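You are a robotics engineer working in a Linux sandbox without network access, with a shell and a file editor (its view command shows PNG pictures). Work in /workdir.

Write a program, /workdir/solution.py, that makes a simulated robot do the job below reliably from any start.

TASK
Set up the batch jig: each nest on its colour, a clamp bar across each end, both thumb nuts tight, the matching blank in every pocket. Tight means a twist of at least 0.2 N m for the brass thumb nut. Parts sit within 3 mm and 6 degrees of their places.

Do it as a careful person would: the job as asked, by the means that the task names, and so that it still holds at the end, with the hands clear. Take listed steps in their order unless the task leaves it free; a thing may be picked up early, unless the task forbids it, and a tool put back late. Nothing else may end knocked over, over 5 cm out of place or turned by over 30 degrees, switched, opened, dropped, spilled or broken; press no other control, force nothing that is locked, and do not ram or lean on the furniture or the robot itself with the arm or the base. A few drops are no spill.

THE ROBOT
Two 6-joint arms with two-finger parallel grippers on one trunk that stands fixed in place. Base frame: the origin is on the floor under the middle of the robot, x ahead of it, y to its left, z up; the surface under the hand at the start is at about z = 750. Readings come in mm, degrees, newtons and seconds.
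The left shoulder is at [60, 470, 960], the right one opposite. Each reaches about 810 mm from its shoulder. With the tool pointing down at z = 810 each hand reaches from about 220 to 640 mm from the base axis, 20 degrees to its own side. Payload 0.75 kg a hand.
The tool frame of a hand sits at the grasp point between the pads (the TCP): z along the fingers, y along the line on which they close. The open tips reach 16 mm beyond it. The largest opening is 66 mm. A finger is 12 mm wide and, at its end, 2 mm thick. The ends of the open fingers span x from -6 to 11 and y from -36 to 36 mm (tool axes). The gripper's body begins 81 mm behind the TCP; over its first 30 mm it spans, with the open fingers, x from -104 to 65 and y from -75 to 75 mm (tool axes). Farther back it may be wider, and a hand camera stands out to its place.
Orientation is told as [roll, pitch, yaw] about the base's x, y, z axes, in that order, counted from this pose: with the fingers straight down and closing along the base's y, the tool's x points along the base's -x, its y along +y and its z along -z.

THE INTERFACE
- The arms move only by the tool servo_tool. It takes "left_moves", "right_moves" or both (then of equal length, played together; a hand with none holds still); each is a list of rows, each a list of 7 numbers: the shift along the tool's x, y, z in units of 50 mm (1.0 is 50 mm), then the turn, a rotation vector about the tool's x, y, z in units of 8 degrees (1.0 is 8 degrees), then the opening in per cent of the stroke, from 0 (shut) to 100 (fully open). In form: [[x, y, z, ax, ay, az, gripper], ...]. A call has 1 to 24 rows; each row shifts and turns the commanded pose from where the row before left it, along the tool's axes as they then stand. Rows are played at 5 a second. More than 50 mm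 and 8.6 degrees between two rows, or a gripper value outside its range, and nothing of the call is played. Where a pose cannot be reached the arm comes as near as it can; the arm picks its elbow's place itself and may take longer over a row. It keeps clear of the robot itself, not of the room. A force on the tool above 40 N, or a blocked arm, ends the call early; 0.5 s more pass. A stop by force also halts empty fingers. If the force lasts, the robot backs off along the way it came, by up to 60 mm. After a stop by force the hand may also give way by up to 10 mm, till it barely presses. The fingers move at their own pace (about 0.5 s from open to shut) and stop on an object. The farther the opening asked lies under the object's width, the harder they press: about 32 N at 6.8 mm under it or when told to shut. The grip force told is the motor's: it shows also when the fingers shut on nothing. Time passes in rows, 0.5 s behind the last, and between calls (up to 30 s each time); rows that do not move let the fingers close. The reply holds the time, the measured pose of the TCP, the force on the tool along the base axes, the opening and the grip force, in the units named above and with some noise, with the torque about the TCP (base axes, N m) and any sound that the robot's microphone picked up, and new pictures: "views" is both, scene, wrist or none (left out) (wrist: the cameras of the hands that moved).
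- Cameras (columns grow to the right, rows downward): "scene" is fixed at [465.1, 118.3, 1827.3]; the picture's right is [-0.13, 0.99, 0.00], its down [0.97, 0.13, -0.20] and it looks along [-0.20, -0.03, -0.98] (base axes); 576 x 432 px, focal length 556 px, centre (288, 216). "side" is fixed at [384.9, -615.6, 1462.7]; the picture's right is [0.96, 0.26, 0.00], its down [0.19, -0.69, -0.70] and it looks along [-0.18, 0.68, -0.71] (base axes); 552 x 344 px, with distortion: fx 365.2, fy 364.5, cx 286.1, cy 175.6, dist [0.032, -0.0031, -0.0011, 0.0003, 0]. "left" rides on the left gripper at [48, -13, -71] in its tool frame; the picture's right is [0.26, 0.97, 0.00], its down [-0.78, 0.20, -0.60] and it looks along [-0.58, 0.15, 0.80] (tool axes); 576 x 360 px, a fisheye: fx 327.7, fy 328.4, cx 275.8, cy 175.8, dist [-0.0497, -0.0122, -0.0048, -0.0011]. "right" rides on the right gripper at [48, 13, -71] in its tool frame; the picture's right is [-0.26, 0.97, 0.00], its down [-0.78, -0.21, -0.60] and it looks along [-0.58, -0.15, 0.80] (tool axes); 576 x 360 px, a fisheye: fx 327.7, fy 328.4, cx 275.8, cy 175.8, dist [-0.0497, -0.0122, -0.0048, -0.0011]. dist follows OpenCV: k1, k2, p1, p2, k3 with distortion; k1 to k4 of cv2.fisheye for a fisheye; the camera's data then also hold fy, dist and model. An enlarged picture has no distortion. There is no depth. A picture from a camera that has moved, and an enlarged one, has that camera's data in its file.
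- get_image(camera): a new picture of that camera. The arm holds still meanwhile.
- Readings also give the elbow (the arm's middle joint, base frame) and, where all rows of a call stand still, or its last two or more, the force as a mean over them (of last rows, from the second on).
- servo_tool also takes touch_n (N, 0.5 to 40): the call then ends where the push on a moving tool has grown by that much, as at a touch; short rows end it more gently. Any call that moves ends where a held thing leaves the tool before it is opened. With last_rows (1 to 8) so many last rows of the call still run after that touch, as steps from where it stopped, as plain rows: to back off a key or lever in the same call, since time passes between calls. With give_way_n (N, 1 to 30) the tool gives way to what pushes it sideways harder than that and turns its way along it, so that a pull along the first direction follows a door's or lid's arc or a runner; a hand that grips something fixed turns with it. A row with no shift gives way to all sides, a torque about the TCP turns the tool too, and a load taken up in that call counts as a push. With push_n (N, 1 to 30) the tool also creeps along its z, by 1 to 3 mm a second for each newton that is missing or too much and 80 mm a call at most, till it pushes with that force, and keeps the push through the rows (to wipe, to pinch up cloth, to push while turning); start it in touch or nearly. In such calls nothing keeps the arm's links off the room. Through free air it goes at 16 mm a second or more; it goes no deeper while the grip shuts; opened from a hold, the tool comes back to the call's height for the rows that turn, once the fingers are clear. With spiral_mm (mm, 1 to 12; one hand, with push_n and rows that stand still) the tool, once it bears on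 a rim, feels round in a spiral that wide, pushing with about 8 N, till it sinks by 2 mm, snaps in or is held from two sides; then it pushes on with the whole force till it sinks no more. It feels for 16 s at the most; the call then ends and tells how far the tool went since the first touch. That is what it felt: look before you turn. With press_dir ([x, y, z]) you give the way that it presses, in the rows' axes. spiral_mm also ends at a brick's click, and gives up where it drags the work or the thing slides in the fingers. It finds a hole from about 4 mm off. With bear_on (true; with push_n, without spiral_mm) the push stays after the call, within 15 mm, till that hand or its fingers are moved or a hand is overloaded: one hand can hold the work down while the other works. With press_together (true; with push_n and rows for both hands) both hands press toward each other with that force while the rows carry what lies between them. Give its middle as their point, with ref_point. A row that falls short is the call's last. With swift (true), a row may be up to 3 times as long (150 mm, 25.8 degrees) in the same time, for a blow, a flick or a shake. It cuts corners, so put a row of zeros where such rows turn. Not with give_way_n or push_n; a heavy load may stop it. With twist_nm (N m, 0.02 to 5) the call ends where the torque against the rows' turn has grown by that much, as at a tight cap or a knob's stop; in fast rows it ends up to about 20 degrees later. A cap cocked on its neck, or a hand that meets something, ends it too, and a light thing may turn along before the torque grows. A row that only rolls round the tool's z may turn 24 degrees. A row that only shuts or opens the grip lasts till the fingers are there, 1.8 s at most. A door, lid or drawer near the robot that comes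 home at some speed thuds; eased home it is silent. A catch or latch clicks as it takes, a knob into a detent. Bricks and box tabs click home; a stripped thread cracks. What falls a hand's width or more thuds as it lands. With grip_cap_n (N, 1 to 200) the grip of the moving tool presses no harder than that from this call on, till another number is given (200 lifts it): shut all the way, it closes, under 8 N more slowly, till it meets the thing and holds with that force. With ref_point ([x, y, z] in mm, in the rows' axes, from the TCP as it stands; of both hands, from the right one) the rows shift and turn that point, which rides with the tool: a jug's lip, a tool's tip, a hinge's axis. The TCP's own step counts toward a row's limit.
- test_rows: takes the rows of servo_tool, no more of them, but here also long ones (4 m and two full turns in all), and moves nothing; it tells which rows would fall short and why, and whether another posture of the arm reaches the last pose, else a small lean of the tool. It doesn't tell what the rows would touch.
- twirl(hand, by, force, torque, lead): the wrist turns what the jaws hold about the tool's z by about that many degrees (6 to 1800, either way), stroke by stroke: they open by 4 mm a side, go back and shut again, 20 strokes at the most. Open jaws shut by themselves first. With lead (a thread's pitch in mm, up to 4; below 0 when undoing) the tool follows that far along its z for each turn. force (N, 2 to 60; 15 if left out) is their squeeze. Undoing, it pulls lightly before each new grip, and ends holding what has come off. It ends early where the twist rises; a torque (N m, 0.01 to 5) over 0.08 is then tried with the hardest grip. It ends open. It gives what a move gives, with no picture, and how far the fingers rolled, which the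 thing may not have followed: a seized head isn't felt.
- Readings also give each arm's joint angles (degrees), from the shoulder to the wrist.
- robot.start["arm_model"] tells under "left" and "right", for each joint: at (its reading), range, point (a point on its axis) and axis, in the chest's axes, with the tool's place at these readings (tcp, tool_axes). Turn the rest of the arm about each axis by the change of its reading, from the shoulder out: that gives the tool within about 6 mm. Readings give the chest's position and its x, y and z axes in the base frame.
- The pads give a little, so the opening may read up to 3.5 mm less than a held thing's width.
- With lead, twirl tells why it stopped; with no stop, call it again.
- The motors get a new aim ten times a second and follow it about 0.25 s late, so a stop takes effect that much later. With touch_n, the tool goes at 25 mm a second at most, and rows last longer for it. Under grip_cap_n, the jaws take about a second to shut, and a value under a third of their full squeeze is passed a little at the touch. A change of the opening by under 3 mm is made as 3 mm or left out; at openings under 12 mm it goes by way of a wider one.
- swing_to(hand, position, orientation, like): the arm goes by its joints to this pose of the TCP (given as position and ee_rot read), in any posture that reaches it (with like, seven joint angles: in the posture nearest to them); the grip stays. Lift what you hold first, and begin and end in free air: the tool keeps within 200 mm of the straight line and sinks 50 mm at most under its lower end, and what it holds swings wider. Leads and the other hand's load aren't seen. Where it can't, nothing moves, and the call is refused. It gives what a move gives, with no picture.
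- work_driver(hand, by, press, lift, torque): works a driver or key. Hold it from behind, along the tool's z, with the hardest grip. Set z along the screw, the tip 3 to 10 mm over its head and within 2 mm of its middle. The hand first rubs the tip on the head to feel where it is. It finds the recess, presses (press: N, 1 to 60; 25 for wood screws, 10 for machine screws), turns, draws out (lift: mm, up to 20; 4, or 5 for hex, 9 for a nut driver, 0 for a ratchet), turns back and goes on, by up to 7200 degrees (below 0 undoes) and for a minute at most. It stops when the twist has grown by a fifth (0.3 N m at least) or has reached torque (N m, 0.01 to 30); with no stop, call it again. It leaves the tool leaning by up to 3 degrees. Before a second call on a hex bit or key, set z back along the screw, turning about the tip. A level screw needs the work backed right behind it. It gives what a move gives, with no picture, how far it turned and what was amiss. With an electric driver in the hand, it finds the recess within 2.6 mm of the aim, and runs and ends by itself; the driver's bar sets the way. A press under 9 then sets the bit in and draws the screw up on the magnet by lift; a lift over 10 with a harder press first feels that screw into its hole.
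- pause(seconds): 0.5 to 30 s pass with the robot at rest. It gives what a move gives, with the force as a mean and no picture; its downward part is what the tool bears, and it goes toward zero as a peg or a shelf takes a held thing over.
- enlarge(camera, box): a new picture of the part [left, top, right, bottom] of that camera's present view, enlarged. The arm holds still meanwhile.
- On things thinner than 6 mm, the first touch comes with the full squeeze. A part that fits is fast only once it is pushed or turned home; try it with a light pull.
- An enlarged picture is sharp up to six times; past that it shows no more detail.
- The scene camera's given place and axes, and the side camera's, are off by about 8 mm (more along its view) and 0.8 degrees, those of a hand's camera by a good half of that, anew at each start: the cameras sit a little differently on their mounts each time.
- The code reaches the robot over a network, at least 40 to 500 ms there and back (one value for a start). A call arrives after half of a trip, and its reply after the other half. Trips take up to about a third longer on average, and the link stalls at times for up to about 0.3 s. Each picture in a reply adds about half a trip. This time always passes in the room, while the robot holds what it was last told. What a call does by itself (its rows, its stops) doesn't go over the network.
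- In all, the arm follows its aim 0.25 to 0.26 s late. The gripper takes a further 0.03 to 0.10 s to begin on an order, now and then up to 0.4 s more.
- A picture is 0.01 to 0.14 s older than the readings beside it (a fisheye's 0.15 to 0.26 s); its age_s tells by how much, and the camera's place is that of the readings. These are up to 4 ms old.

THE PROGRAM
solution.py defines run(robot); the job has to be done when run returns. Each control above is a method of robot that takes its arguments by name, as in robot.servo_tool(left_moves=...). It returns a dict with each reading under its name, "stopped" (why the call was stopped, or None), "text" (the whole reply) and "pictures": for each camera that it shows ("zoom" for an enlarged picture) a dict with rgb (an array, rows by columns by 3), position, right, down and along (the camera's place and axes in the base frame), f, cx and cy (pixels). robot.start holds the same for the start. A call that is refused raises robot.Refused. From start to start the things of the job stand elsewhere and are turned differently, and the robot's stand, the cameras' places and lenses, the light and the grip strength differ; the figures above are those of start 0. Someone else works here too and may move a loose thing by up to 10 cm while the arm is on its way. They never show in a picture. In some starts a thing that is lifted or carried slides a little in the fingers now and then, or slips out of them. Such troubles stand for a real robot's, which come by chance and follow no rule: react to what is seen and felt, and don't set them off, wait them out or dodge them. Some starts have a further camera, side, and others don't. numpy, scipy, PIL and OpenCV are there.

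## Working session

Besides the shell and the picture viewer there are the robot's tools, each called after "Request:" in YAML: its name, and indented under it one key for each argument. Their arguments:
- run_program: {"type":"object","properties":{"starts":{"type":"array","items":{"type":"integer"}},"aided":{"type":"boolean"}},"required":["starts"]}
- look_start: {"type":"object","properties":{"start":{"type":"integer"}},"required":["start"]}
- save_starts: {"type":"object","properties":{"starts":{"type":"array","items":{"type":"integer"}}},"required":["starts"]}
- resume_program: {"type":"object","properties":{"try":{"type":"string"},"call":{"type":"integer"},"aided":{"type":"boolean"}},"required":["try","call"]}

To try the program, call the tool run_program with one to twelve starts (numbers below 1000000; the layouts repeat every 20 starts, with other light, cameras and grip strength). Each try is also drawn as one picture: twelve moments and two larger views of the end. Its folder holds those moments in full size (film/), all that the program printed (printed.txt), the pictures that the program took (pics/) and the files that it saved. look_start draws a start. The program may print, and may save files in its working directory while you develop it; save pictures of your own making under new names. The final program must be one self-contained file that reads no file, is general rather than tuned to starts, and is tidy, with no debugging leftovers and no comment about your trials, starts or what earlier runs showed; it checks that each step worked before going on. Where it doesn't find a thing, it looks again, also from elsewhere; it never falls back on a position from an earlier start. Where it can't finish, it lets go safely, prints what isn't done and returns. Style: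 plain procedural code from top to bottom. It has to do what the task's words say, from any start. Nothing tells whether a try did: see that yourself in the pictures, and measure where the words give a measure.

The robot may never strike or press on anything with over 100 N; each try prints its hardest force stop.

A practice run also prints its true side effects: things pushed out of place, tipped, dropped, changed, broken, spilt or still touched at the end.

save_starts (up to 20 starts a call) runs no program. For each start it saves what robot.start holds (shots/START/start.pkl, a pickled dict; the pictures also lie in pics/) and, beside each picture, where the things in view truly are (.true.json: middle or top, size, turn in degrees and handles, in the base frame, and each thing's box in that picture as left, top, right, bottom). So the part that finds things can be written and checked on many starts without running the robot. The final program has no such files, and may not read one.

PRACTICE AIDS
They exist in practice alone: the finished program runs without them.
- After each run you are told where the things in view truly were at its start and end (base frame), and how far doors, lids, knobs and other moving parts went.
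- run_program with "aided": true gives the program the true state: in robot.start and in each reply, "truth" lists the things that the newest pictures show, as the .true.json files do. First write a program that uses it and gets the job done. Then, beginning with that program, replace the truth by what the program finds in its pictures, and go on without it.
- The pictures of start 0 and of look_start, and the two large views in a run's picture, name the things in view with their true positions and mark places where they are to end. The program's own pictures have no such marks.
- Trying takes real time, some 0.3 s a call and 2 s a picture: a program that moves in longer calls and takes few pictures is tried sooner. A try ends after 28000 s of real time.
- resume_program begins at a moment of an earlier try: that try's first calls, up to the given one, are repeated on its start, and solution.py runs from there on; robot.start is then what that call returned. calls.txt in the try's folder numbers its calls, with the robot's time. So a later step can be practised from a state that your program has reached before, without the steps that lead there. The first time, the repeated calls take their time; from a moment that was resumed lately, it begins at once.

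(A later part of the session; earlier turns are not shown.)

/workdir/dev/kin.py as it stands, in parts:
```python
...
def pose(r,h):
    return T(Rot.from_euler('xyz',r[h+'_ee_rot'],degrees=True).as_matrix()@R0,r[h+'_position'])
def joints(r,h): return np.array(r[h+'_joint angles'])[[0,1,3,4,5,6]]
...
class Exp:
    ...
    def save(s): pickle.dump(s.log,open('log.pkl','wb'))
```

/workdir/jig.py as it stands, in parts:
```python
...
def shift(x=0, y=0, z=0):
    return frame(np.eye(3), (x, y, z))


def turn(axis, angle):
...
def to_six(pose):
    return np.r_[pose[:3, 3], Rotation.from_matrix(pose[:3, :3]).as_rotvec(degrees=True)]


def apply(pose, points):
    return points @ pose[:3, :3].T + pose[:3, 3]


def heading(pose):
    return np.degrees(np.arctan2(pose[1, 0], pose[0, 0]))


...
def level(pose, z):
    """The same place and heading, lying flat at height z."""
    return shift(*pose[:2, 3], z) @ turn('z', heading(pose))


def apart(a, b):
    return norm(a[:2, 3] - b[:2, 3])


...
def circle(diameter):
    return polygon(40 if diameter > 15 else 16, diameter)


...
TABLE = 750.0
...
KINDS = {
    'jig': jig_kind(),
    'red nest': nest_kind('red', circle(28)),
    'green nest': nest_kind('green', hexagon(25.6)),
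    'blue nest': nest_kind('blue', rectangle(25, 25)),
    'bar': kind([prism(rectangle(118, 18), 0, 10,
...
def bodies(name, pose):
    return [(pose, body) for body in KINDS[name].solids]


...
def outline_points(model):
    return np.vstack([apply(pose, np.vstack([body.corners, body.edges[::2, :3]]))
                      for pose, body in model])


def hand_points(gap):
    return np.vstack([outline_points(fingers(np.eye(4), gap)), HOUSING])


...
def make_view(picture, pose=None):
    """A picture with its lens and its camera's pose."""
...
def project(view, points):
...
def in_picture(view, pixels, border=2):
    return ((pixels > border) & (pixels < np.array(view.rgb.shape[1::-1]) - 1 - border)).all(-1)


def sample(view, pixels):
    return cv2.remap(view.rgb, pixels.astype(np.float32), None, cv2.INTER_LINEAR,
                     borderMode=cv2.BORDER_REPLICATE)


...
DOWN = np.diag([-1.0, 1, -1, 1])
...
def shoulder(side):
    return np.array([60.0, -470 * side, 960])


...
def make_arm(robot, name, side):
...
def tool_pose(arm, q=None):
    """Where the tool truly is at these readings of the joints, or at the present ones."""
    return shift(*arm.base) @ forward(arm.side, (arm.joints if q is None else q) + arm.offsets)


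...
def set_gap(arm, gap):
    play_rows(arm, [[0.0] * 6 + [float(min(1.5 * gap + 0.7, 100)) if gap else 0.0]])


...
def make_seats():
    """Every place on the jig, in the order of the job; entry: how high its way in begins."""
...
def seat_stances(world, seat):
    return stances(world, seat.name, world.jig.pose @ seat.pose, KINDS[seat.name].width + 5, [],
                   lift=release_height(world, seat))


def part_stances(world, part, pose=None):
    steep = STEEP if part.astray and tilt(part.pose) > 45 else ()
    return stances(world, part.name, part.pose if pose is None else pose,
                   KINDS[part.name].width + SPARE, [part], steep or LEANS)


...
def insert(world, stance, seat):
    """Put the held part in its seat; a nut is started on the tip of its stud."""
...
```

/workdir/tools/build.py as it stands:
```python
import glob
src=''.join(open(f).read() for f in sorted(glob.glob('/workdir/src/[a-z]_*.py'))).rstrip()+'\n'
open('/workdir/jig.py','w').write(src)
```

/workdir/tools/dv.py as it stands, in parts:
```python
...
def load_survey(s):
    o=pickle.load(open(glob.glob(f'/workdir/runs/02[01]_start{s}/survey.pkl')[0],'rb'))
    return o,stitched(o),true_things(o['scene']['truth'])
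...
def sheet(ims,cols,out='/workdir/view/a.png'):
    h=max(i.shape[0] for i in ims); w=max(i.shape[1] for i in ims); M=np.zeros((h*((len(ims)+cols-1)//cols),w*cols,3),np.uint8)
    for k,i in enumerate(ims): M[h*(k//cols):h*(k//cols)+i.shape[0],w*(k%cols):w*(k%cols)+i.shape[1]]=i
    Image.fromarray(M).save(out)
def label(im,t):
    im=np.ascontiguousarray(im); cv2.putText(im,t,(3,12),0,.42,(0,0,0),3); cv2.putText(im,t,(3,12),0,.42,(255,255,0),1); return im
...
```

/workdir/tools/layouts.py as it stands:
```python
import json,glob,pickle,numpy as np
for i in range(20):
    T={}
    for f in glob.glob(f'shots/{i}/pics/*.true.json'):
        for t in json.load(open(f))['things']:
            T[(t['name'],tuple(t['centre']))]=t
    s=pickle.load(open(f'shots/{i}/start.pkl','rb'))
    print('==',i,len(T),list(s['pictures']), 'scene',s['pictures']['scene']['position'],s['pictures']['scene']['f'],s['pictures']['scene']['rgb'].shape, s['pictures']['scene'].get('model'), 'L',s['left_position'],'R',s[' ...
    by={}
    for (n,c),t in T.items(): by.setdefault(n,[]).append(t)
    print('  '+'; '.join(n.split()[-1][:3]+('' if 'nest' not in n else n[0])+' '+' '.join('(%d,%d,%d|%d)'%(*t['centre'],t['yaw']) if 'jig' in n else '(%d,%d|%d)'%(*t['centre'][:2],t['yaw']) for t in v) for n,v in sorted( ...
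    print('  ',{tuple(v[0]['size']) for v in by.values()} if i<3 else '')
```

```bash
cd /workdir; python tools/layouts.py 2>/dev/null | grep -A1 -E "^== (5|14|19|11|8) " | cut -c1-700; python - <<'E'
import sys; sys.path.insert(0,'/workdir/tools')
from dv import *
for s in range(100,120):
    o,v,T=load_survey(s)
    j=[p for n,p in T if n=='jig'][0]
    P=np.array([p[:2,3] for n,p in T])
    print(s,j[:2,3].round(),round(heading(j)),'dL %.0f dR %.0f'%(norm(shoulder(-1)[:2]-j[:2,3]),norm(shoulder(1)[:2]-j[:2,3])),P.min(0).round(),P.max(0).round(), o['start']['chest position'])
E
```

```text
== 5 16 ['scene', 'right', 'left', 'side'] scene [ 476.2  -86.2 1889.2] 563.4 (432, 576, 3) None L [369.3, 196.5, 1029.0] R [379.4, -173.2, 960.3] [0.1, 0.0, 959.9]
  cub (415,-17|-13) (439,-274|-36) (413,57|-11); nesb (502,377|176); sea (546,-190|145) (415,142|-108) (467,-175|37); nut (414,-174|-156); bar (526,-332|-5) (465,-388|-179); hex (583,-486|24) (399,-95|166) (494,-246|-3); nesg (511,209|-1); pla (540,40,771|-90); nesr (528,290|1)
--
== 8 16 ['scene', 'right', 'left', 'side'] scene [ 602.6  206.9 1813.9] 499.9 (432, 576, 3) None L [307.0, 176.9, 1087.0] R [334.0, -111.0, 1008.8] [0.2, -0.1, 959.8]
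  cub (485,-252|113) (369,70|1) (552,-281|164); nesb (463,516|5); sea (521,36|147) (412,-6|-131) (541,-68|159); nut (394,-70|-2); bar (515,-158|1) (498,-199|5); hex (460,-83|-6) (376,152|47) (413,-321|-143); nesg (470,362|0); pla (490,190,771|-90); nesr (445,436|5)
--
== 11 16 ['scene', 'right', 'left', 'side'] scene [ 722.3 -156.9 1798.9] 572.2 (432, 576, 3) None L [268.9, 106.2, 1074.2] R [380.8, -264.6, 1025.4] [-0.1, -0.1, 959.9]
  cub (451,-220|-165) (439,-166|-179) (513,-175|-41); nesb (465,367|-8); sea (541,-222|-95) (379,36|173) (386,-337|-70); nut (370,-77|70); bar (505,-274|4) (486,-351|12); hex (458,-105|4) (359,-210|-26) (451,-410|-40); nesg (445,207|-172); pla (490,40,771|-90); nesr (452,291|0)
--
== 14 16 ['scene', 'right', 'left', 'side'] scene [ 115.2  152.8 1860.4] 570.9 (432, 576, 3) None L [363.2, 207.1, 1045.1] R [394.0, -134.2, 960.2] [0.0, -0.1, 960.0]
  cub (386,-262|-56) (213,104|-40) (235,34|-155); nesb (322,523|-2); sea (228,231|-12) (254,-27|107) (306,40|171); nut (332,-229|87); bar (327,-91|106) (222,-247|-76); hex (382,-160|-1) (225,-83|17) (391,-10|33); nesg (301,363|0); pla (340,190,771|-90); nesr (311,439|-2)
--
== 19 16 ['scene', 'right', 'left', 'side'] scene [ 644.8 -103.7 1829.6] 554.8 (432, 576, 3) None L [334.6, 113.7, 1018.4] R [312.2, -165.5, 1049.5] [0.0, -0.0, 960.0]
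  cub (347,72|130) (427,-199|-32) (364,-218|3); nesb (458,321|6); sea (362,-44|-93) (403,-365|-108) (499,-528|42); nut (375,-148|-62); bar (510,-347|-5) (512,-390|-4); hex (367,-438|172) (449,-272|-14) (541,-196|100); nesg (462,163|-1); pla (490,-10,771|-90); nesr (442,235|4)
100 [440. 190.] -90 dL 472 dR 762 [ 305. -295.] [467. 521.] [-0.0, -0.2, 959.9]
101 [440. 140.] -90 dL 503 dR 719 [ 289. -295.] [499. 463.] [-0.1, 0.1, 960.0]
102 [490. 190.] -90 dL 513 dR 788 [ 356. -277.] [531. 509.] [-0.1, 0.1, 960.0]
103 [390. 190.] -90 dL 433 dR 738 [ 255. -309.] [452. 519.] [0.1, -0.1, 960.1]
104 [390.  90.] -90 dL 503 dR 650 [ 260. -417.] [452. 415.] [-0.0, -0.1, 960.0]
105 [540.  40.] -90 dL 644 dR 700 [ 398. -486.] [583. 377.] [-0.0, -0.1, 959.7]
106 [469. 116.] 2 dL 541 dR 715 [ 356. -397.] [561. 431.] [-0.0, 0.1, 960.1]
107 [440.  40.] -90 dL 574 dR 636 [ 309. -435.] [513. 390.] [0.0, 0.1, 960.1]
108 [490. 190.] -90 dL 513 dR 788 [ 369. -321.] [552. 516.] [0.1, -0.0, 960.0]
109 [490. 140.] -90 dL 542 dR 746 [ 343. -362.] [516. 460.] [0.0, 0.0, 960.1]
110 [390.  90.] -90 dL 503 dR 650 [ 258. -412.] [439. 393.] [0.1, 0.2, 960.0]
111 [490.  40.] -90 dL 608 dR 667 [ 359. -410.] [541. 367.] [0.1, -0.0, 960.1]
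112 [313. 148.] -88 dL 410 dR 668 [ 206. -257.] [392. 447.] [0.0, -0.1, 960.1]
113 [440.  90.] -90 dL 537 dR 677 [ 310. -387.] [507. 408.] [0.0, 0.2, 960.1]
114 [340. 190.] -90 dL 396 dR 717 [ 213. -262.] [391. 523.] [-0.0, 0.0, 959.9]
115 [490. 190.] -90 dL 513 dR 788 [ 365. -293.] [542. 510.] [0.0, 0.1, 959.9]
116 [440. 190.] -90 dL 472 dR 762 [ 294. -288.] [510. 513.] [0.0, -0.2, 959.9]
117 [363.  38.] -3 dL 528 dR 592 [ 260. -419.] [452. 366.] [0.1, -0.1, 959.9]
118 [440. 140.] -90 dL 503 dR 719 [ 300. -347.] [504. 451.] [0.0, -0.1, 960.2]
119 [490. -10.] -90 dL 644 dR 630 [ 347. -528.] [541. 321.] [-0.0, 0.1, 960.0]
```

```bash
cd /workdir/tools; cat > an36.py <<'E'
from dv import *
def make_world(s):
    o,v,T=load_survey(s); robot=Record(start=o['start'])
    arms=[make_arm(robot,'left',-1),make_arm(robot,'right',1)]
    world=Record(arms=arms,jig=Record(name='jig',pose=[p for n,p in T if n=='jig'][0]),parts=[Record(name=n,pose=p,seat=None,astray=False) for n,p in T if n!='jig'],seats=make_seats(),doubt=0,dice=np.random.default_rng(0),bounds=None)
    C=dict(pickle.load(open('/workdir/view/cands.pkl','rb')))[s]; j=max(C['jig'],key=lambda f:f.share); off=shift(*(world.jig.pose[:2,3]-j.pose[:2,3]))
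    n1=[p for n,p in T if n=='nut'][0]; world.parts.append(Record(name='nut',pose=level(max([off@f.pose for f in C['nut'][:2]],key=lambda p:apart(p,n1)),TABLE),seat=None,astray=False))
    corners = outline_points([b for t in [world.jig] + world.parts for b in bodies(t.name, t.pose)]); world.bounds = corners[:, :2].min(0) + 3, corners[:, :2].max(0) - 3
    return world
if __name__=='__main__':
    w=make_world(114)
    for p in w.parts:
        if p.name=='bar':
            st=part_stances(w,p); print(p.pose[:2,3],{k:round(v.cost,1) for k,v in st.items()})
    for p in w.parts: print(p.name,p.pose[:2,3].round())
    w=make_world(105)
    KINDS['green nest'].offsets=(0,-24,-45,-70)
    st=seat_stances(w,w.seats[1]); print({k:(round(v.cost,1),v.joints.round()) for k,v in st.items()})
    pickle.dump({s:make_world(s) for s in range(100,120)},open('/workdir/view/worlds.pkl','wb'))
E
python an36.py; python - <<'E'
from dv import *
o,v,T=load_survey(114)
Image.fromarray(np.clip(v.rgb,0,255).astype(np.uint8)).resize((1152,864)).save('/workdir/view/a.png')
E
```

```text
[327. -91.] {('left', 8, -22): np.float64(0.0), ('left', -8, 0): np.float64(3.2), ('left', -8, -22): np.float64(1.6), ('left', 16, 0): np.float64(0.0), ('left', 16, -22): np.float64(0.0), ('left', -16, 0): np.float64(1.4), ('left', -16, -22): np.float64(1.2), ('left', 23, 0): np.float64(0.0), ('left', 23, -22): np.float64(0.1), ('left', -23, 0): np.float64(0.9), ('left', -23, -22): np.float64(0.8), ('left', 29, 0): np.float64(0.4), ('left', 29, -22): np.float64(0.6), ('left', -29, 0): np.float64(0.9), ('left', -29, -22): np.float64(1.0), ('left', 35, 0): np.float64(1.3), ('left', 35, -22): np.float64(1.8), ('right', 0, 0): np.float64(0.0), ('right', 0, -22): np.float64(0.0), ('right', 8, 0): np.float64(0.0), ('right',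 8, -22): np.float64(0.0), ('right', -8, 0): np.float64(0.0), ('right', -8, -22): np.float64(0.0), ('right', 16, 0): np.float64(0.0), ('right', 16, -22): np.float64(0.0), ('right', -16, 0): np.float64(0.0), ('right', -16, -22): np.float64(0.0), ('right', 23, 0): np.float64(0.0), ('right', 23, -22): np.float64(0.0), ('right', -23, 0): np.float64(0.0), ('right', -23, -22): np.float64(0.0), ('right', 29, 0): np.float64(0.0), ('right', 29, -22): np.float64(0.0), ('right', -29, 0): np.float64(0.0), ('right', -29, -22): np.float64(0.0), ('right', 35, 0): np.float64(0.0), ('right', 35, -22): np.float64(0.0), ('right', 40, 0): np.float64(0.1), ('right', 40, -22): np.float64(0.4)}
[ 222. -247.] {}
red nest [311. 439.]
seal [228. 231.]
seal [254. -27.]
seal [306.  40.]
blue nest [322. 523.]
cube [ 386. -262.]
cube [213. 104.]
cube [235.  34.]
green nest [301. 363.]
hexagon [ 382. -160.]
hexagon [225. -83.]
hexagon [391. -10.]
bar [327. -91.]
bar [ 222. -247.]
nut [ 332. -229.]
nut [ 343. -318.]
{('left', 29, -70): (np.float64(1.5), array([ 26.,  64.,  41.,  29.,  64., -74.])), ('left', -29, -70): (np.float64(1.2), array([ 26.,  64.,  43.,  29.,  63., 105.])), ('left', 35, -70): (np.float64(0.8), array([ 25.,  63.,  46.,  37.,  60., -81.])), ('left', 40, -70): (np.float64(0.7), array([ 23.,  62.,  50.,  44.,  59., -87.]))}
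```

View /workdir/view/a.png

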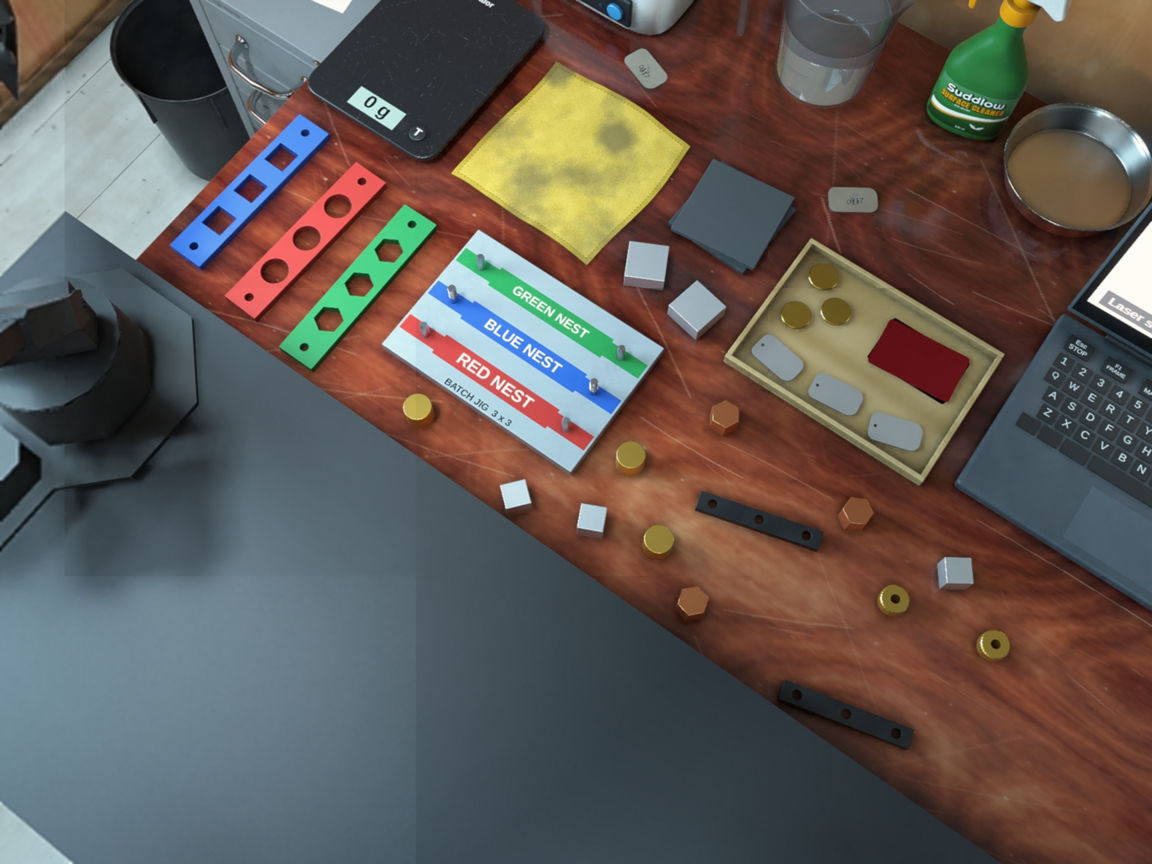

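```bash
cd /workdir; python - <<'E'
import sys; sys.path.insert(0,'/workdir/tools')
from dv import *
ims=[]
for s in (14,12,17,5):
    st=pickle.load(open(f'shots/{s}/start.pkl','rb'))
    for c in ('scene','side'):
        if c not in st['pictures']: ims.append(np.zeros((10,10,3),np.uint8)); continue
        p=st['pictures'][c]; v=make_view(p); im=p['rgb'].copy()
        for X,Z,col in ((170,915,(255,0,0)),(170,750,(0,255,0))):
            u=project(v,np.array([[X,y,Z] for y in range(-600,601,20)],float))
            for a in u: cv2.circle(im,tuple(a.round().astype(int)),1,col,-1)
        ims.append(label(im,f'{s} {c} {np.round(p["position"])}'))
sheet(ims,2)
E
grep -l -i platform tools/*.py dev/* 2>/dev/null; ls dev; grep -n PLATFORM dev/src_026/*.py
```

```text
__pycache__
cal7.py
e1.py
e10.py
e11.py
e12.py
e13.py
e14.py
e15.py
e16.py
e2.py
e3.py
e4.py
e5.py
e6.py
e7.py
e8.py
e9.py
kin.py
src_026
vis0.py
dev/src_026/d_arms.py:161:PLATFORM_EDGE, PLATFORM_TOP = 160.0, 915.0
dev/src_026/d_arms.py:188:    ground = np.where(points[:, 0] < PLATFORM_EDGE + arm.base[0], PLATFORM_TOP, ground)
```

View /workdir/view/a.png

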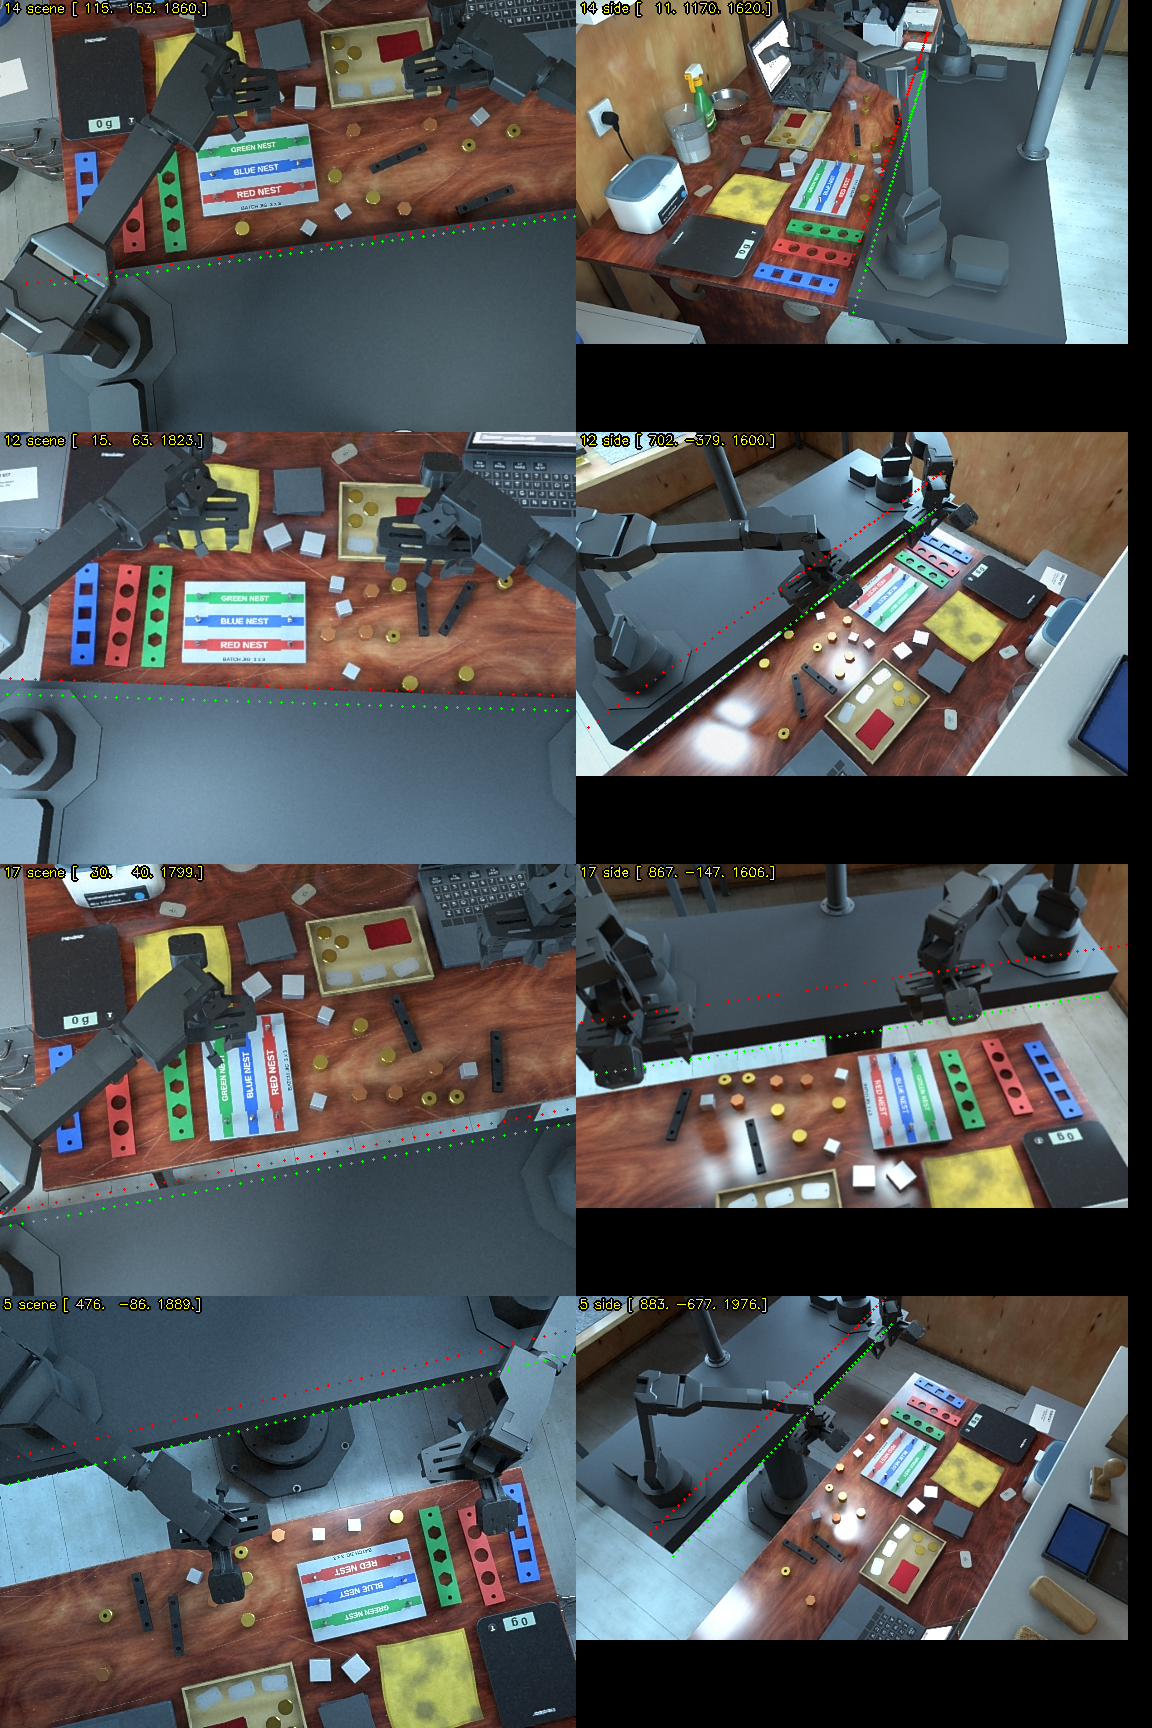

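```bash
cd /workdir; python - <<'E'
import sys; sys.path.insert(0,'/workdir/tools')
from dv import *
Xs=np.arange(130,220,2.); Zs=np.arange(720,940,4.)
acc=np.zeros((len(Zs),len(Xs))); n=0
for s in range(20):
    st=pickle.load(open(f'shots/{s}/start.pkl','rb'))
    for c in ('scene','side'):
        if c not in st['pictures']: continue
        p=st['pictures'][c]; v=make_view(p)
        g=np.log(v.rgb+15)
        gx,gy=cv2.Sobel(g,-1,1,0),cv2.Sobel(g,-1,0,1)
        m=np.zeros_like(acc)
        for i,Z in enumerate(Zs):
            P=np.array([[[X,y,Z] for y in range(-300,301,10)] for X in Xs],float)
            u=project(v,P); ok=in_picture(v,u)
            d=u[:,-1]-u[:,0]; d/=norm(d,axis=1)[:,None]
            a=sample(Record(rgb=gx),u)*(-d[:,1])[:,None,None]+sample(Record(rgb=gy),u)*d[:,0][:,None,None]
            m[i]=np.median(np.minimum(norm(a,axis=2),1.5)*ok,axis=1)
        acc+=m/m.max(); n+=1
im=cv2.resize((acc/acc.max()*255).astype(np.uint8),None,fx=10,fy=10,interpolation=cv2.INTER_CUBIC)
Image.fromarray(im[::-1]).save('view/a.png')
i,j=np.unravel_index(acc.argmax(),acc.shape); print(Xs[j],Zs[i])
for Z in (750,770,790,810,830,850,870,890): i=abs(Zs-Z).argmin(); print(Z,Xs[acc[i].argmax()],acc[i].max().round(1))
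E
python - <<'E'
import pickle
st=pickle.load(open('/workdir/shots/14/start.pkl','rb')); print(st['arm_model']['left'])
E
```

```text
204.0 864.0
750 156.0 20.4
770 174.0 19.7
790 184.0 21.5
810 206.0 18.2
830 174.0 22.0
850 198.0 21.5
870 206.0 23.7
890 218.0 20.1
{'at': [40.89, 8.95, 0.0, 81.48, 0.08, 90.79, 40.82], 'range': [[-175.0, 175.0], [-104.0, 70.0], [0.0, 0.0], [2.0, 178.0], [-175.0, 175.0], [-105.0, 126.0], [-175.0, 175.0]], 'point': [[60.0, 470.0, -48.0], [60.0, 470.0, 0.0], [60.0, 470.0, 0.0], [139.8, 400.9, 287.1], [291.0, 270.0, 285.6], [366.6, 204.6, 284.8], [364.8, 205.9, 180.1]], 'axis': [[0.0, 0.0, -1.0], [0.6545, 0.756, 0.0], [0.0, 0.0, 0.0], [0.6545, 0.756, 0.0], [-0.756, 0.6545, 0.0075], [0.6545, 0.756, -0.0014], [0.0171, -0.0129, 0.9998]], 'slides': [False, False, False, False, False, False, False], 'tcp': [363.2, 207.1, 85.1], 'tool_axes': [[-0.9999, 0.0003, 0.0163], [0.0005, 0.9999, 0.0129], [-0.0163, 0.0129, -0.9998]]}
```

View /workdir/view/a.png

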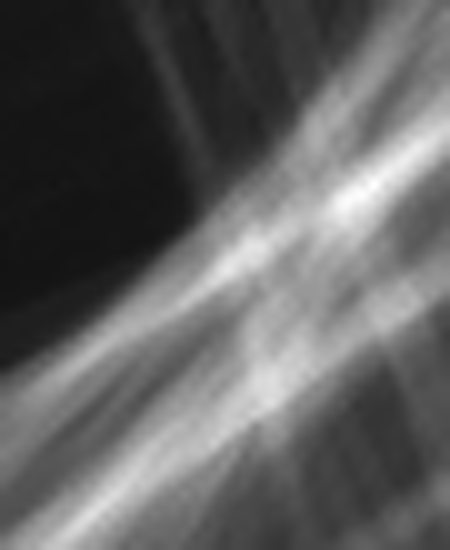

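```bash
cd /workdir; python - <<'E'
import sys; sys.path.insert(0,'/workdir/tools')
from dv import *
ims=[]
for s,c in ((14,'scene'),(12,'scene'),(17,'scene'),(5,'scene'),(12,'side'),(17,'side'),(5,'side'),(14,'side'),(0,'side'),(11,'scene')):
    st=pickle.load(open(f'shots/{s}/start.pkl','rb'))
    p=st['pictures'][c]; v=make_view(p); im=(255*(p['rgb']/255)**.6).astype(np.uint8)
    for X,Z,col in ((180,840,(255,0,0)),(180,785,(0,255,0))):
        u=project(v,np.array([[X,y,Z] for y in range(-600,601,30)],float))
        for a in u: cv2.circle(im,tuple(a.round().astype(int)),1,col,-1)
    m=u[len(u)//2].astype(int); x0=np.clip(m[0]-140,0,im.shape[1]-280); y0=np.clip(m[1]-80,0,im.shape[0]-140)
    ims.append(label(cv2.resize(im[y0:y0+140,x0:x0+280],None,fx=2,fy=2),f'{s} {c} {np.round(p["position"])}'))
sheet(ims,2)
E
```

```text
(no output)
```

View /workdir/view/a.png

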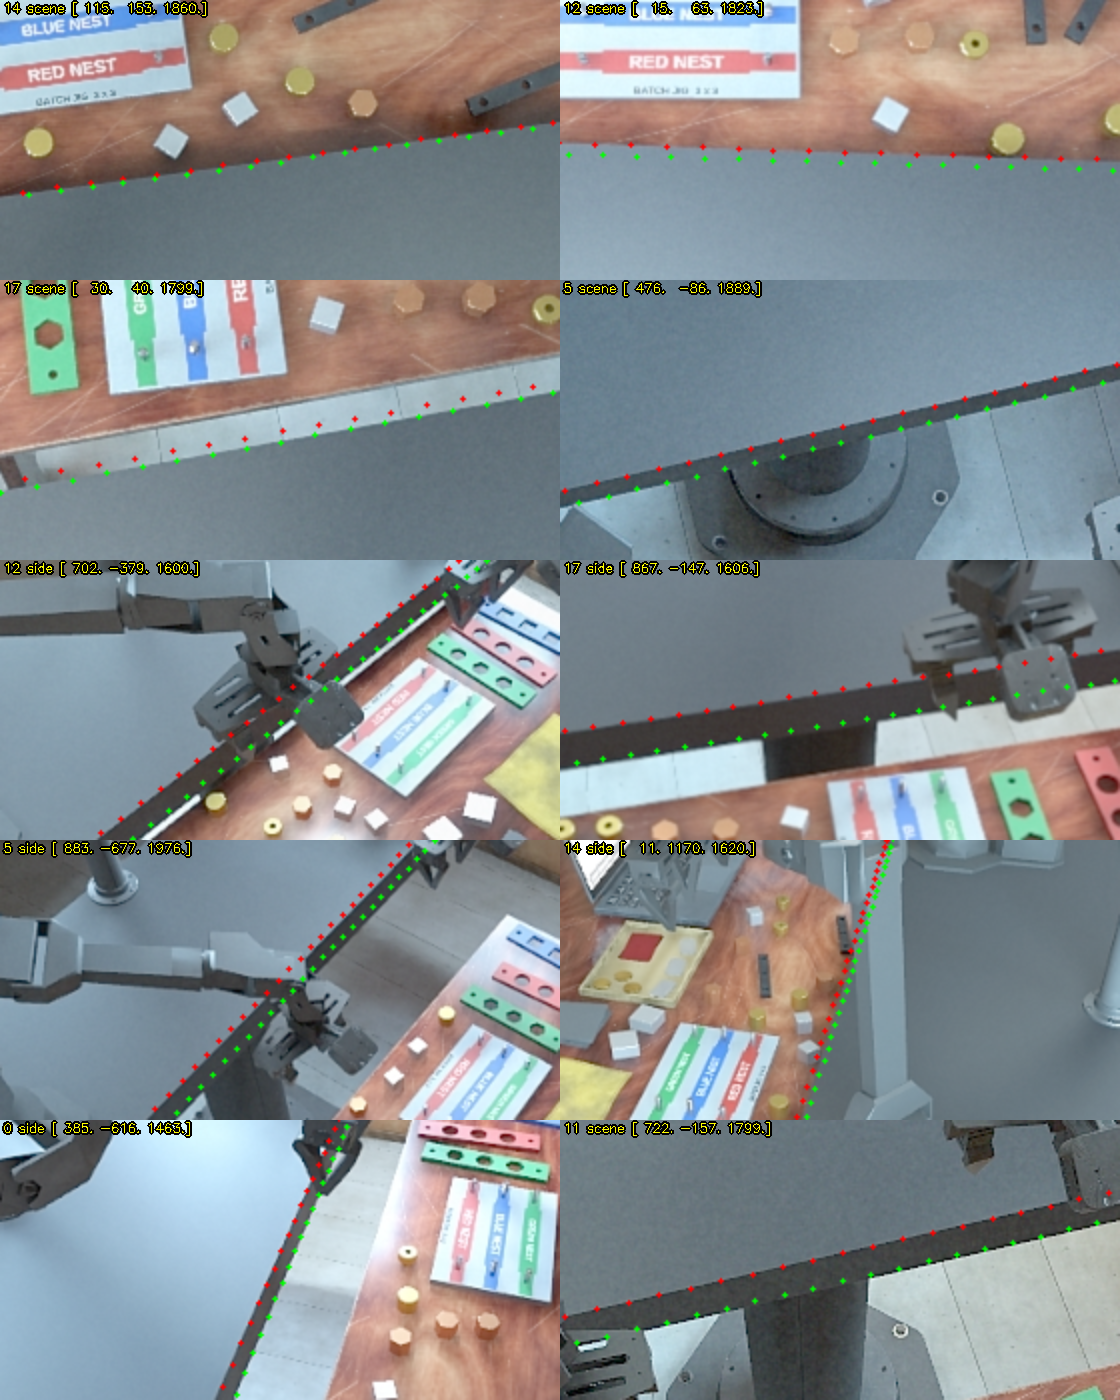

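```bash
cd /workdir; cat > dev/e17.py <<'E'
import sys; sys.path.insert(0,'/workdir')
from jig import *
import re
def rows_to(a,b,g):
    d=to_six(inv(a)@b); return [*(d[:3]/50),*(d[3:]/8),g]
def run(robot):
    arm=make_arm(robot,'right',1); here=tool_pose(arm); first=True
    for y,z,yaw,lean,roll,gap in [(-247,767.5,*c) for c in [(90,0,0,32),(90,0,0,24),(90,0,0,66),(90,0,0,0),(-90,0,0,32),(90,20,0,32),(90,-20,0,32),(90,0,10,32),(90,0,-10,32),(0,0,0,32),(0,0,0,66),(0,-15,0,32),(0,15,0,32),(45,0,0,32),(104,0,0,32)]]+[(-247,zz,90,0,0,32) for zz in (760,775,785,800,820,840,860)]:
        g=min(1.5*gap+.7,100)
        P=lambda x,zz=z: shift(x,y,zz)@turn('z',yaw)@turn('y',-lean)@turn('x',roll)@DOWN
        xs=np.arange(290,170,-6.)
        poses=[here,P(300,900),P(300)]+[P(x) for x in xs]
        rows=[rows_to(a,b,g) for a,b in zip(poses,poses[1:])]
        try: r=robot.test_rows(right_moves=[[float(v) for v in r] for r in rows]); t=r['text']
        except robot.Refused as e: t='REF %s'%e
        print((z,yaw,lean,roll,gap),t[:900 if first else 330].replace('\n',' | ')); first=False
E
cat > solution.py <<'E'
import sys
sys.path.insert(0, '/workdir/dev')
from e17 import run
E
```

```text
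(no output)
```

Request:
run_program:
  starts: [14]
  aided: true

```text
start 14: the program ran to its end; ended at 10 s after 22 calls; force stops 0; side effects: none; picture: runs/027_start14/film.png
truly, at the start (base frame, mm): jig plate middle [340.0, 190.0, 771.0], turned -90.0 degrees; red nest middle [311.0, 439.0, 755.0], turned -2.0 degrees; brass seal middle [228.0, 231.0, 762.0], turned -12.0 degrees; brass seal middle [254.0, -27.0, 762.0], turned 107.0 degrees; brass seal middle [306.0, 40.0, 762.0], turned 171.0 degrees; blue nest middle [322.0, 523.0, 755.0], turned -2.0 degrees; aluminium cube middle [386.0, -262.0, 762.0], turned -56.0 degrees; aluminium cube middle [213.0, 104.0, 762.0], turned -40.0 degrees; aluminium cube middle [235.0, 34.0, 762.0], turned -155.0 degrees; green nest middle [301.0, 363.0, 755.0], turned 0.0 degrees; copper hexagon middle [382.0, -160.0, 762.0], turned -1.0 degrees; copper hexagon middle [225.0, -83.0, 762.0], turned 17.0 degrees; copper hexagon middle [391.0, -10.0, 762.0], turned 33.0 degrees; clamp bar middle [327.0, -91.0, 755.0], turned 106.0 degrees; clamp bar middle [222.0, -247.0, 755.0], turned -76.0 degrees; brass thumb nut middle [332.0, -229.0, 760.0], turned 87.0 degrees
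truly, at the end (base frame, mm): jig plate middle [340.0, 190.0, 771.0], turned -90.0 degrees; red nest middle [311.0, 439.0, 755.0], turned -2.0 degrees; brass seal middle [228.0, 231.0, 762.0], turned -12.0 degrees; brass seal middle [254.0, -27.0, 762.0], turned 107.0 degrees; brass seal middle [306.0, 40.0, 762.0], turned 171.0 degrees; blue nest middle [322.0, 523.0, 755.0], turned -2.0 degrees; aluminium cube middle [386.0, -262.0, 762.0], turned -56.0 degrees; aluminium cube middle [213.0, 104.0, 762.0], turned -40.0 degrees; aluminium cube middle [235.0, 34.0, 762.0], turned -155.0 degrees; green nest middle [301.0, 363.0, 755.0], turned 0.0 degrees; copper hexagon middle [382.0, -160.0, 762.0], turned -1.0 degrees; copper hexagon middle [225.0, -83.0, 762.0], turned 17.0 degrees; copper hexagon middle [391.0, -10.0, 762.0], turned 33.0 degrees; clamp bar middle [327.0, -91.0, 755.0], turned 106.0 degrees; clamp bar middle [222.0, -247.0, 755.0], turned -76.0 degrees; brass thumb nut middle [332.0, -229.0, 760.0], turned 87.0 degrees
rom here)
(767.5, 0, 0, 0, 66) right hand would fall short: row 19, 20, 21, 22 (row 19: the arm would meet the robot's body; short by 8.0 mm and 0.0 degrees; no clear posture reaches the last pose from here)
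(767.5, 0, -15, 0, 32) right hand would fall short: row 21, 22 (row 21: the arm would meet the robot's body; short by 7.0 mm and 0.0 degrees; no clear posture reaches the last pose from here)
(767.5, 0, 15, 0, 32) right hand would fall short: row 9, 10, 11, 12, 13, 14, 15, 16, 17, 18, 19, 20, 21, 22 (row 9: the arm would meet the robot's body; short by 3.0 mm and 0.0 degrees; no clear posture reaches the last pose from here)
(767.5, 45, 0, 0, 32) right hand would fall short: row 13, 14, 15, 16, 17, 18, 19, 20, 21, 22 (row 13: the arm would meet the robot's body; short by 5.0 mm and 0.0 degrees; no clear posture reaches the last pose from here)
(767.5, 104, 0, 0, 32) right hand would fall short: row 13, 14, 15, 16, 17, 18, 19, 20, 21, 22 (row 13: the arm would meet the robot's body; short by 7.0 mm and 0.0 degrees; no clear posture reaches the last pose from here)
(760, 90, 0, 0, 32) right hand would fall short: row 13, 14, 15, 16, 17, 18, 19, 20, 21, 22 (row 13: the arm would meet the robot's body; short by 5.0 mm and 0.0 degrees; no clear posture reaches the last pose from here)
(775, 90, 0, 0, 32) right hand would fall short: row 13, 14, 15, 16, 17, 18, 19, 20, 21, 22 (row 13: the arm would meet the robot's body; short by 4.0 mm and 0.0 degrees; no clear posture reaches the last pose from here)
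(785, 90, 0, 0, 32) right hand would fall short: row 13, 14, 15, 16, 17, 18, 19, 20, 21, 22 (row 13: the arm would meet the robot's body; short by 3.0 mm and 0.0 degrees; no clear posture reaches the last pose from here)
(800, 90, 0, 0, 32) right hand would fall short: row 14, 15, 16, 17, 18, 19, 20, 21, 22 (row 14: the arm would meet the robot's body; short by 6.0 mm and 0.0 degrees; no clear posture reaches the last pose from here)
(820, 90, 0, 0, 32) right hand would fall short: row 16, 17, 18, 19, 20, 21, 22 (row 16: the arm would meet the robot's body; short by 7.0 mm and 0.0 degrees; no clear posture reaches the last pose from here)
(840, 90, 0, 0, 32) right hand would fall short: row 17, 18, 19, 20, 21, 22 (row 17: the arm would meet the robot's body; short by 5.0 mm and 0.0 degrees; no clear posture reaches the last pose from here; it does with the tool turned by [-21.0, 21.0, 0.0] degrees about the base axes)
(860, 90, 0, 0, 32) every row is in reach
```

```bash
cd /workdir; python - <<'E'
import re
for l in open('runs/027_start14/printed.txt'):
    m=re.search(r'row (\d+): (.*?); short by ([\d.]+)',l)
    k=l[:l.find(')')+1]
    if m: print(k,'limit x = %.0f'%(290-6*(int(m[1])-3)+float(m[3])),m[2], l[l.find('degrees;')+8:].strip()[:120])
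    else: print(l.strip()[:200])
E
```

```text
(767.5, 90, 0, 0, 32) limit x = 235 the arm would meet the robot's body no clear posture reaches the last pose from here)
(767.5, 90, 0, 0, 24) limit x = 235 the arm would meet the robot's body no clear posture reaches the last pose from here)
(767.5, 90, 0, 0, 66) limit x = 235 the arm would meet the robot's body no clear posture reaches the last pose from here)
(767.5, 90, 0, 0, 0) limit x = 235 the arm would meet the robot's body no clear posture reaches the last pose from here)
(767.5, -90, 0, 0, 32) limit x = 234 the arm would meet the robot's body no clear posture reaches the last pose from here)
(767.5, 90, 20, 0, 32) limit x = 247 the arm would meet the robot's body no clear posture reaches the last pose from here)
(767.5, 90, -20, 0, 32) limit x = 247 the arm would meet the robot's body no clear posture reaches the last pose from here)
(767.5, 90, 0, 10, 32) limit x = 223 the arm would meet the robot's body no clear posture reaches the last pose from here)
(767.5, 90, 0, -10, 32) limit x = 262 the arm would meet the robot's body no clear posture reaches the last pose from here)
(767.5, 0, 0, 0, 32) limit x = 202 the arm would meet the robot's body no clear posture reaches the last pose from here)
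(767.5, 0, 0, 0, 66) limit x = 202 the arm would meet the robot's body no clear posture reaches the last pose from here)
(767.5, 0, -15, 0, 32) limit x = 189 the arm would meet the robot's body no clear posture reaches the last pose from here)
(767.5, 0, 15, 0, 32) limit x = 257 the arm would meet the robot's body no clear posture reaches the last pose from here)
(767.5, 45, 0, 0, 32) limit x = 235 the arm would meet the robot's body no clear posture reaches the last pose from here)
(767.5, 104, 0, 0, 32) limit x = 237 the arm would meet the robot's body no clear posture reaches the last pose from here)
(760, 90, 0, 0, 32) limit x = 235 the arm would meet the robot's body no clear posture reaches the last pose from here)
(775, 90, 0, 0, 32) limit x = 234 the arm would meet the robot's body no clear posture reaches the last pose from here)
(785, 90, 0, 0, 32) limit x = 233 the arm would meet the robot's body no clear posture reaches the last pose from here)
(800, 90, 0, 0, 32) limit x = 230 the arm would meet the robot's body no clear posture reaches the last pose from here)
(820, 90, 0, 0, 32) limit x = 219 the arm would meet the robot's body no clear posture reaches the last pose from here)
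(840, 90, 0, 0, 32) limit x = 211 the arm would meet the robot's body no clear posture reaches the last pose from here; it does with the tool turned by [-21.0, 21.0, 0.0] degrees about the b
(860, 90, 0, 0, 32) every row is in reach
```

```bash
cd /workdir; cat > dev/e17.py <<'E'
import sys; sys.path.insert(0,'/workdir')
from jig import *
import re
def rows_to(a,b,g):
    d=to_six(inv(a)@b); return [*(d[:3]/50),*(d[3:]/8),g]
def run(robot):
    arm=make_arm(robot,'right',1); 
    for gap in (32,0):
      set_gap(arm,gap); here=tool_pose(arm); hp=hand_points(gap)
      for y,z,yaw,lean,roll in [(-247,767.5,*c) for c in [(90,0,0),(90,10,0),(90,20,0),(90,35,0),(90,0,10),(90,0,-10),(0,0,0),(180,0,0),(0,15,0),(0,35,0),(180,-15,0),(180,-35,0),(45,0,0),(104,0,0),(135,0,0)]]+[(-247,zz,90,0,0) for zz in (750,755,760,785,800,820,840,850)]:
        g=min(1.5*gap+.7,100)
        P=lambda x,zz=z: shift(x,y,zz)@turn('z',yaw)@turn('y',-lean)@turn('x',roll)@DOWN
        xs=np.arange(330,170,-8.)
        poses=[here,P(340,900),P(340)]+[P(x) for x in xs]
        rows=[rows_to(a,b,g) for a,b in zip(poses,poses[1:])]
        try: r=robot.test_rows(right_moves=[[float(v) for v in r] for r in rows]); t=r['text']
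        except robot.Refused as e: t='REF %s'%e
        m=re.search(r'row (\d+): (.*?); short by ([\d.]+)',t)
        pts=apply(P(0),hp); pts=pts[pts[:,2]<842]
        if m: 
            lim=330-8*(int(m[1])-3)+float(m[3])
            print(gap,(z,yaw,lean,roll),'limit %.0f'%lim,'edge by model %.0f'%(lim+pts[:,0].min()),m[2][-12:])
        else: print(gap,(z,yaw,lean,roll),t[:60])
E
```

```text
(no output)
```

Request:
run_program:
  starts: [14]
  aided: true

```text
start 14: the program ran to its end; ended at 22 s after 48 calls; force stops 0; side effects: none; picture: runs/028_start14/film.png
truly, at the start (base frame, mm): jig plate middle [340.0, 190.0, 771.0], turned -90.0 degrees; red nest middle [311.0, 439.0, 755.0], turned -2.0 degrees; brass seal middle [228.0, 231.0, 762.0], turned -12.0 degrees; brass seal middle [254.0, -27.0, 762.0], turned 107.0 degrees; brass seal middle [306.0, 40.0, 762.0], turned 171.0 degrees; blue nest middle [322.0, 523.0, 755.0], turned -2.0 degrees; aluminium cube middle [386.0, -262.0, 762.0], turned -56.0 degrees; aluminium cube middle [213.0, 104.0, 762.0], turned -40.0 degrees; aluminium cube middle [235.0, 34.0, 762.0], turned -155.0 degrees; green nest middle [301.0, 363.0, 755.0], turned 0.0 degrees; copper hexagon middle [382.0, -160.0, 762.0], turned -1.0 degrees; copper hexagon middle [225.0, -83.0, 762.0], turned 17.0 degrees; copper hexagon middle [391.0, -10.0, 762.0], turned 33.0 degrees; clamp bar middle [327.0, -91.0, 755.0], turned 106.0 degrees; clamp bar middle [222.0, -247.0, 755.0], turned -76.0 degrees; brass thumb nut middle [332.0, -229.0, 760.0], turned 87.0 degrees
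truly, at the end (base frame, mm): jig plate middle [340.0, 190.0, 771.0], turned -90.0 degrees; red nest middle [311.0, 439.0, 755.0], turned -2.0 degrees; brass seal middle [228.0, 231.0, 762.0], turned -12.0 degrees; brass seal middle [254.0, -27.0, 762.0], turned 107.0 degrees; brass seal middle [306.0, 40.0, 762.0], turned 171.0 degrees; blue nest middle [322.0, 523.0, 755.0], turned -2.0 degrees; aluminium cube middle [386.0, -262.0, 762.0], turned -56.0 degrees; aluminium cube middle [213.0, 104.0, 762.0], turned -40.0 degrees; aluminium cube middle [235.0, 34.0, 762.0], turned -155.0 degrees; green nest middle [301.0, 363.0, 755.0], turned 0.0 degrees; copper hexagon middle [382.0, -160.0, 762.0], turned -1.0 degrees; copper hexagon middle [225.0, -83.0, 762.0], turned 17.0 degrees; copper hexagon middle [391.0, -10.0, 762.0], turned 33.0 degrees; clamp bar middle [327.0, -91.0, 755.0], turned 106.0 degrees; clamp bar middle [222.0, -247.0, 755.0], turned -76.0 degrees; brass thumb nut middle [332.0, -229.0, 760.0], turned 87.0 degrees
, 10) limit 207 edge by model 171 robot's body
32 (767.5, 90, 0, -10) limit 261 edge by model 172 robot's body
32 (767.5, 0, 0, 0) limit 202 edge by model 136 robot's body
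32 (767.5, 180, 0, 0) limit 201 edge by model 173 robot's body
32 (767.5, 0, 15, 0) limit 255 edge by model 168 robot's body
32 (767.5, 0, 35, 0) limit 274 edge by model 163 robot's body
32 (767.5, 180, -15, 0) limit 214 edge by model 82 robot's body
32 (767.5, 180, -35, 0) limit 334 edge by model 165 robot's body
32 (767.5, 45, 0, 0) limit 224 edge by model 153 robot's body
32 (767.5, 104, 0, 0) limit 222 edge by model 143 robot's body
32 (767.5, 135, 0, 0) limit 224 edge by model 153 robot's body
32 (750, 90, 0, 0) limit 250 edge by model 174 robot's body
32 (755, 90, 0, 0) limit 249 edge by model 173 robot's body
32 (760, 90, 0, 0) limit 219 edge by model 143 robot's body
32 (785, 90, 0, 0) limit 216 edge by model 171 robot's body
32 (800, 90, 0, 0) limit 213 edge by model 174 robot's body
32 (820, 90, 0, 0) limit 202 edge by model 169 robot's body
32 (840, 90, 0, 0) limit 194 edge by model 169 robot's body
32 (850, 90, 0, 0) every row is in reach
0 (767.5, 90, 0, 0) limit 200 edge by model 124 robot's body
0 (767.5, 90, 10, 0) limit 200 edge by model 124 robot's body
0 (767.5, 90, 20, 0) limit 247 edge by model 171 robot's body
0 (767.5, 90, 35, 0) limit 249 edge by model 173 robot's body
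0 (767.5, 90, 0, 10) limit 191 edge by model 170 robot's body
0 (767.5, 90, 0, -10) limit 261 edge by model 172 robot's body
0 (767.5, 0, 0, 0) limit 201 edge by model 135 robot's body
0 (767.5, 180, 0, 0) limit 200 edge by model 172 robot's body
0 (767.5, 0, 15, 0) limit 255 edge by model 168 robot's body
0 (767.5, 0, 35, 0) limit 274 edge by model 163 robot's body
0 (767.5, 180, -15, 0) limit 270 edge by model 138 robot's body
0 (767.5, 180, -35, 0) limit 334 edge by model 165 robot's body
0 (767.5, 45, 0, 0) limit 213 edge by model 142 robot's body
0 (767.5, 104, 0, 0) limit 205 edge by model 126 robot's body
0 (767.5, 135, 0, 0) limit 213 edge by model 142 robot's body
0 (750, 90, 0, 0) limit 250 edge by model 174 robot's body
0 (755, 90, 0, 0) limit 249 edge by model 173 robot's body
0 (760, 90, 0, 0) limit 200 edge by model 124 robot's body
0 (785, 90, 0, 0) limit 198 edge by model 169 robot's body
0 (800, 90, 0, 0) limit 195 edge by model 172 robot's body
0 (820, 90, 0, 0) limit 187 edge by model 170 robot's body
0 (840, 90, 0, 0) every row is in reach
0 (850, 90, 0, 0) every row is in reach
```

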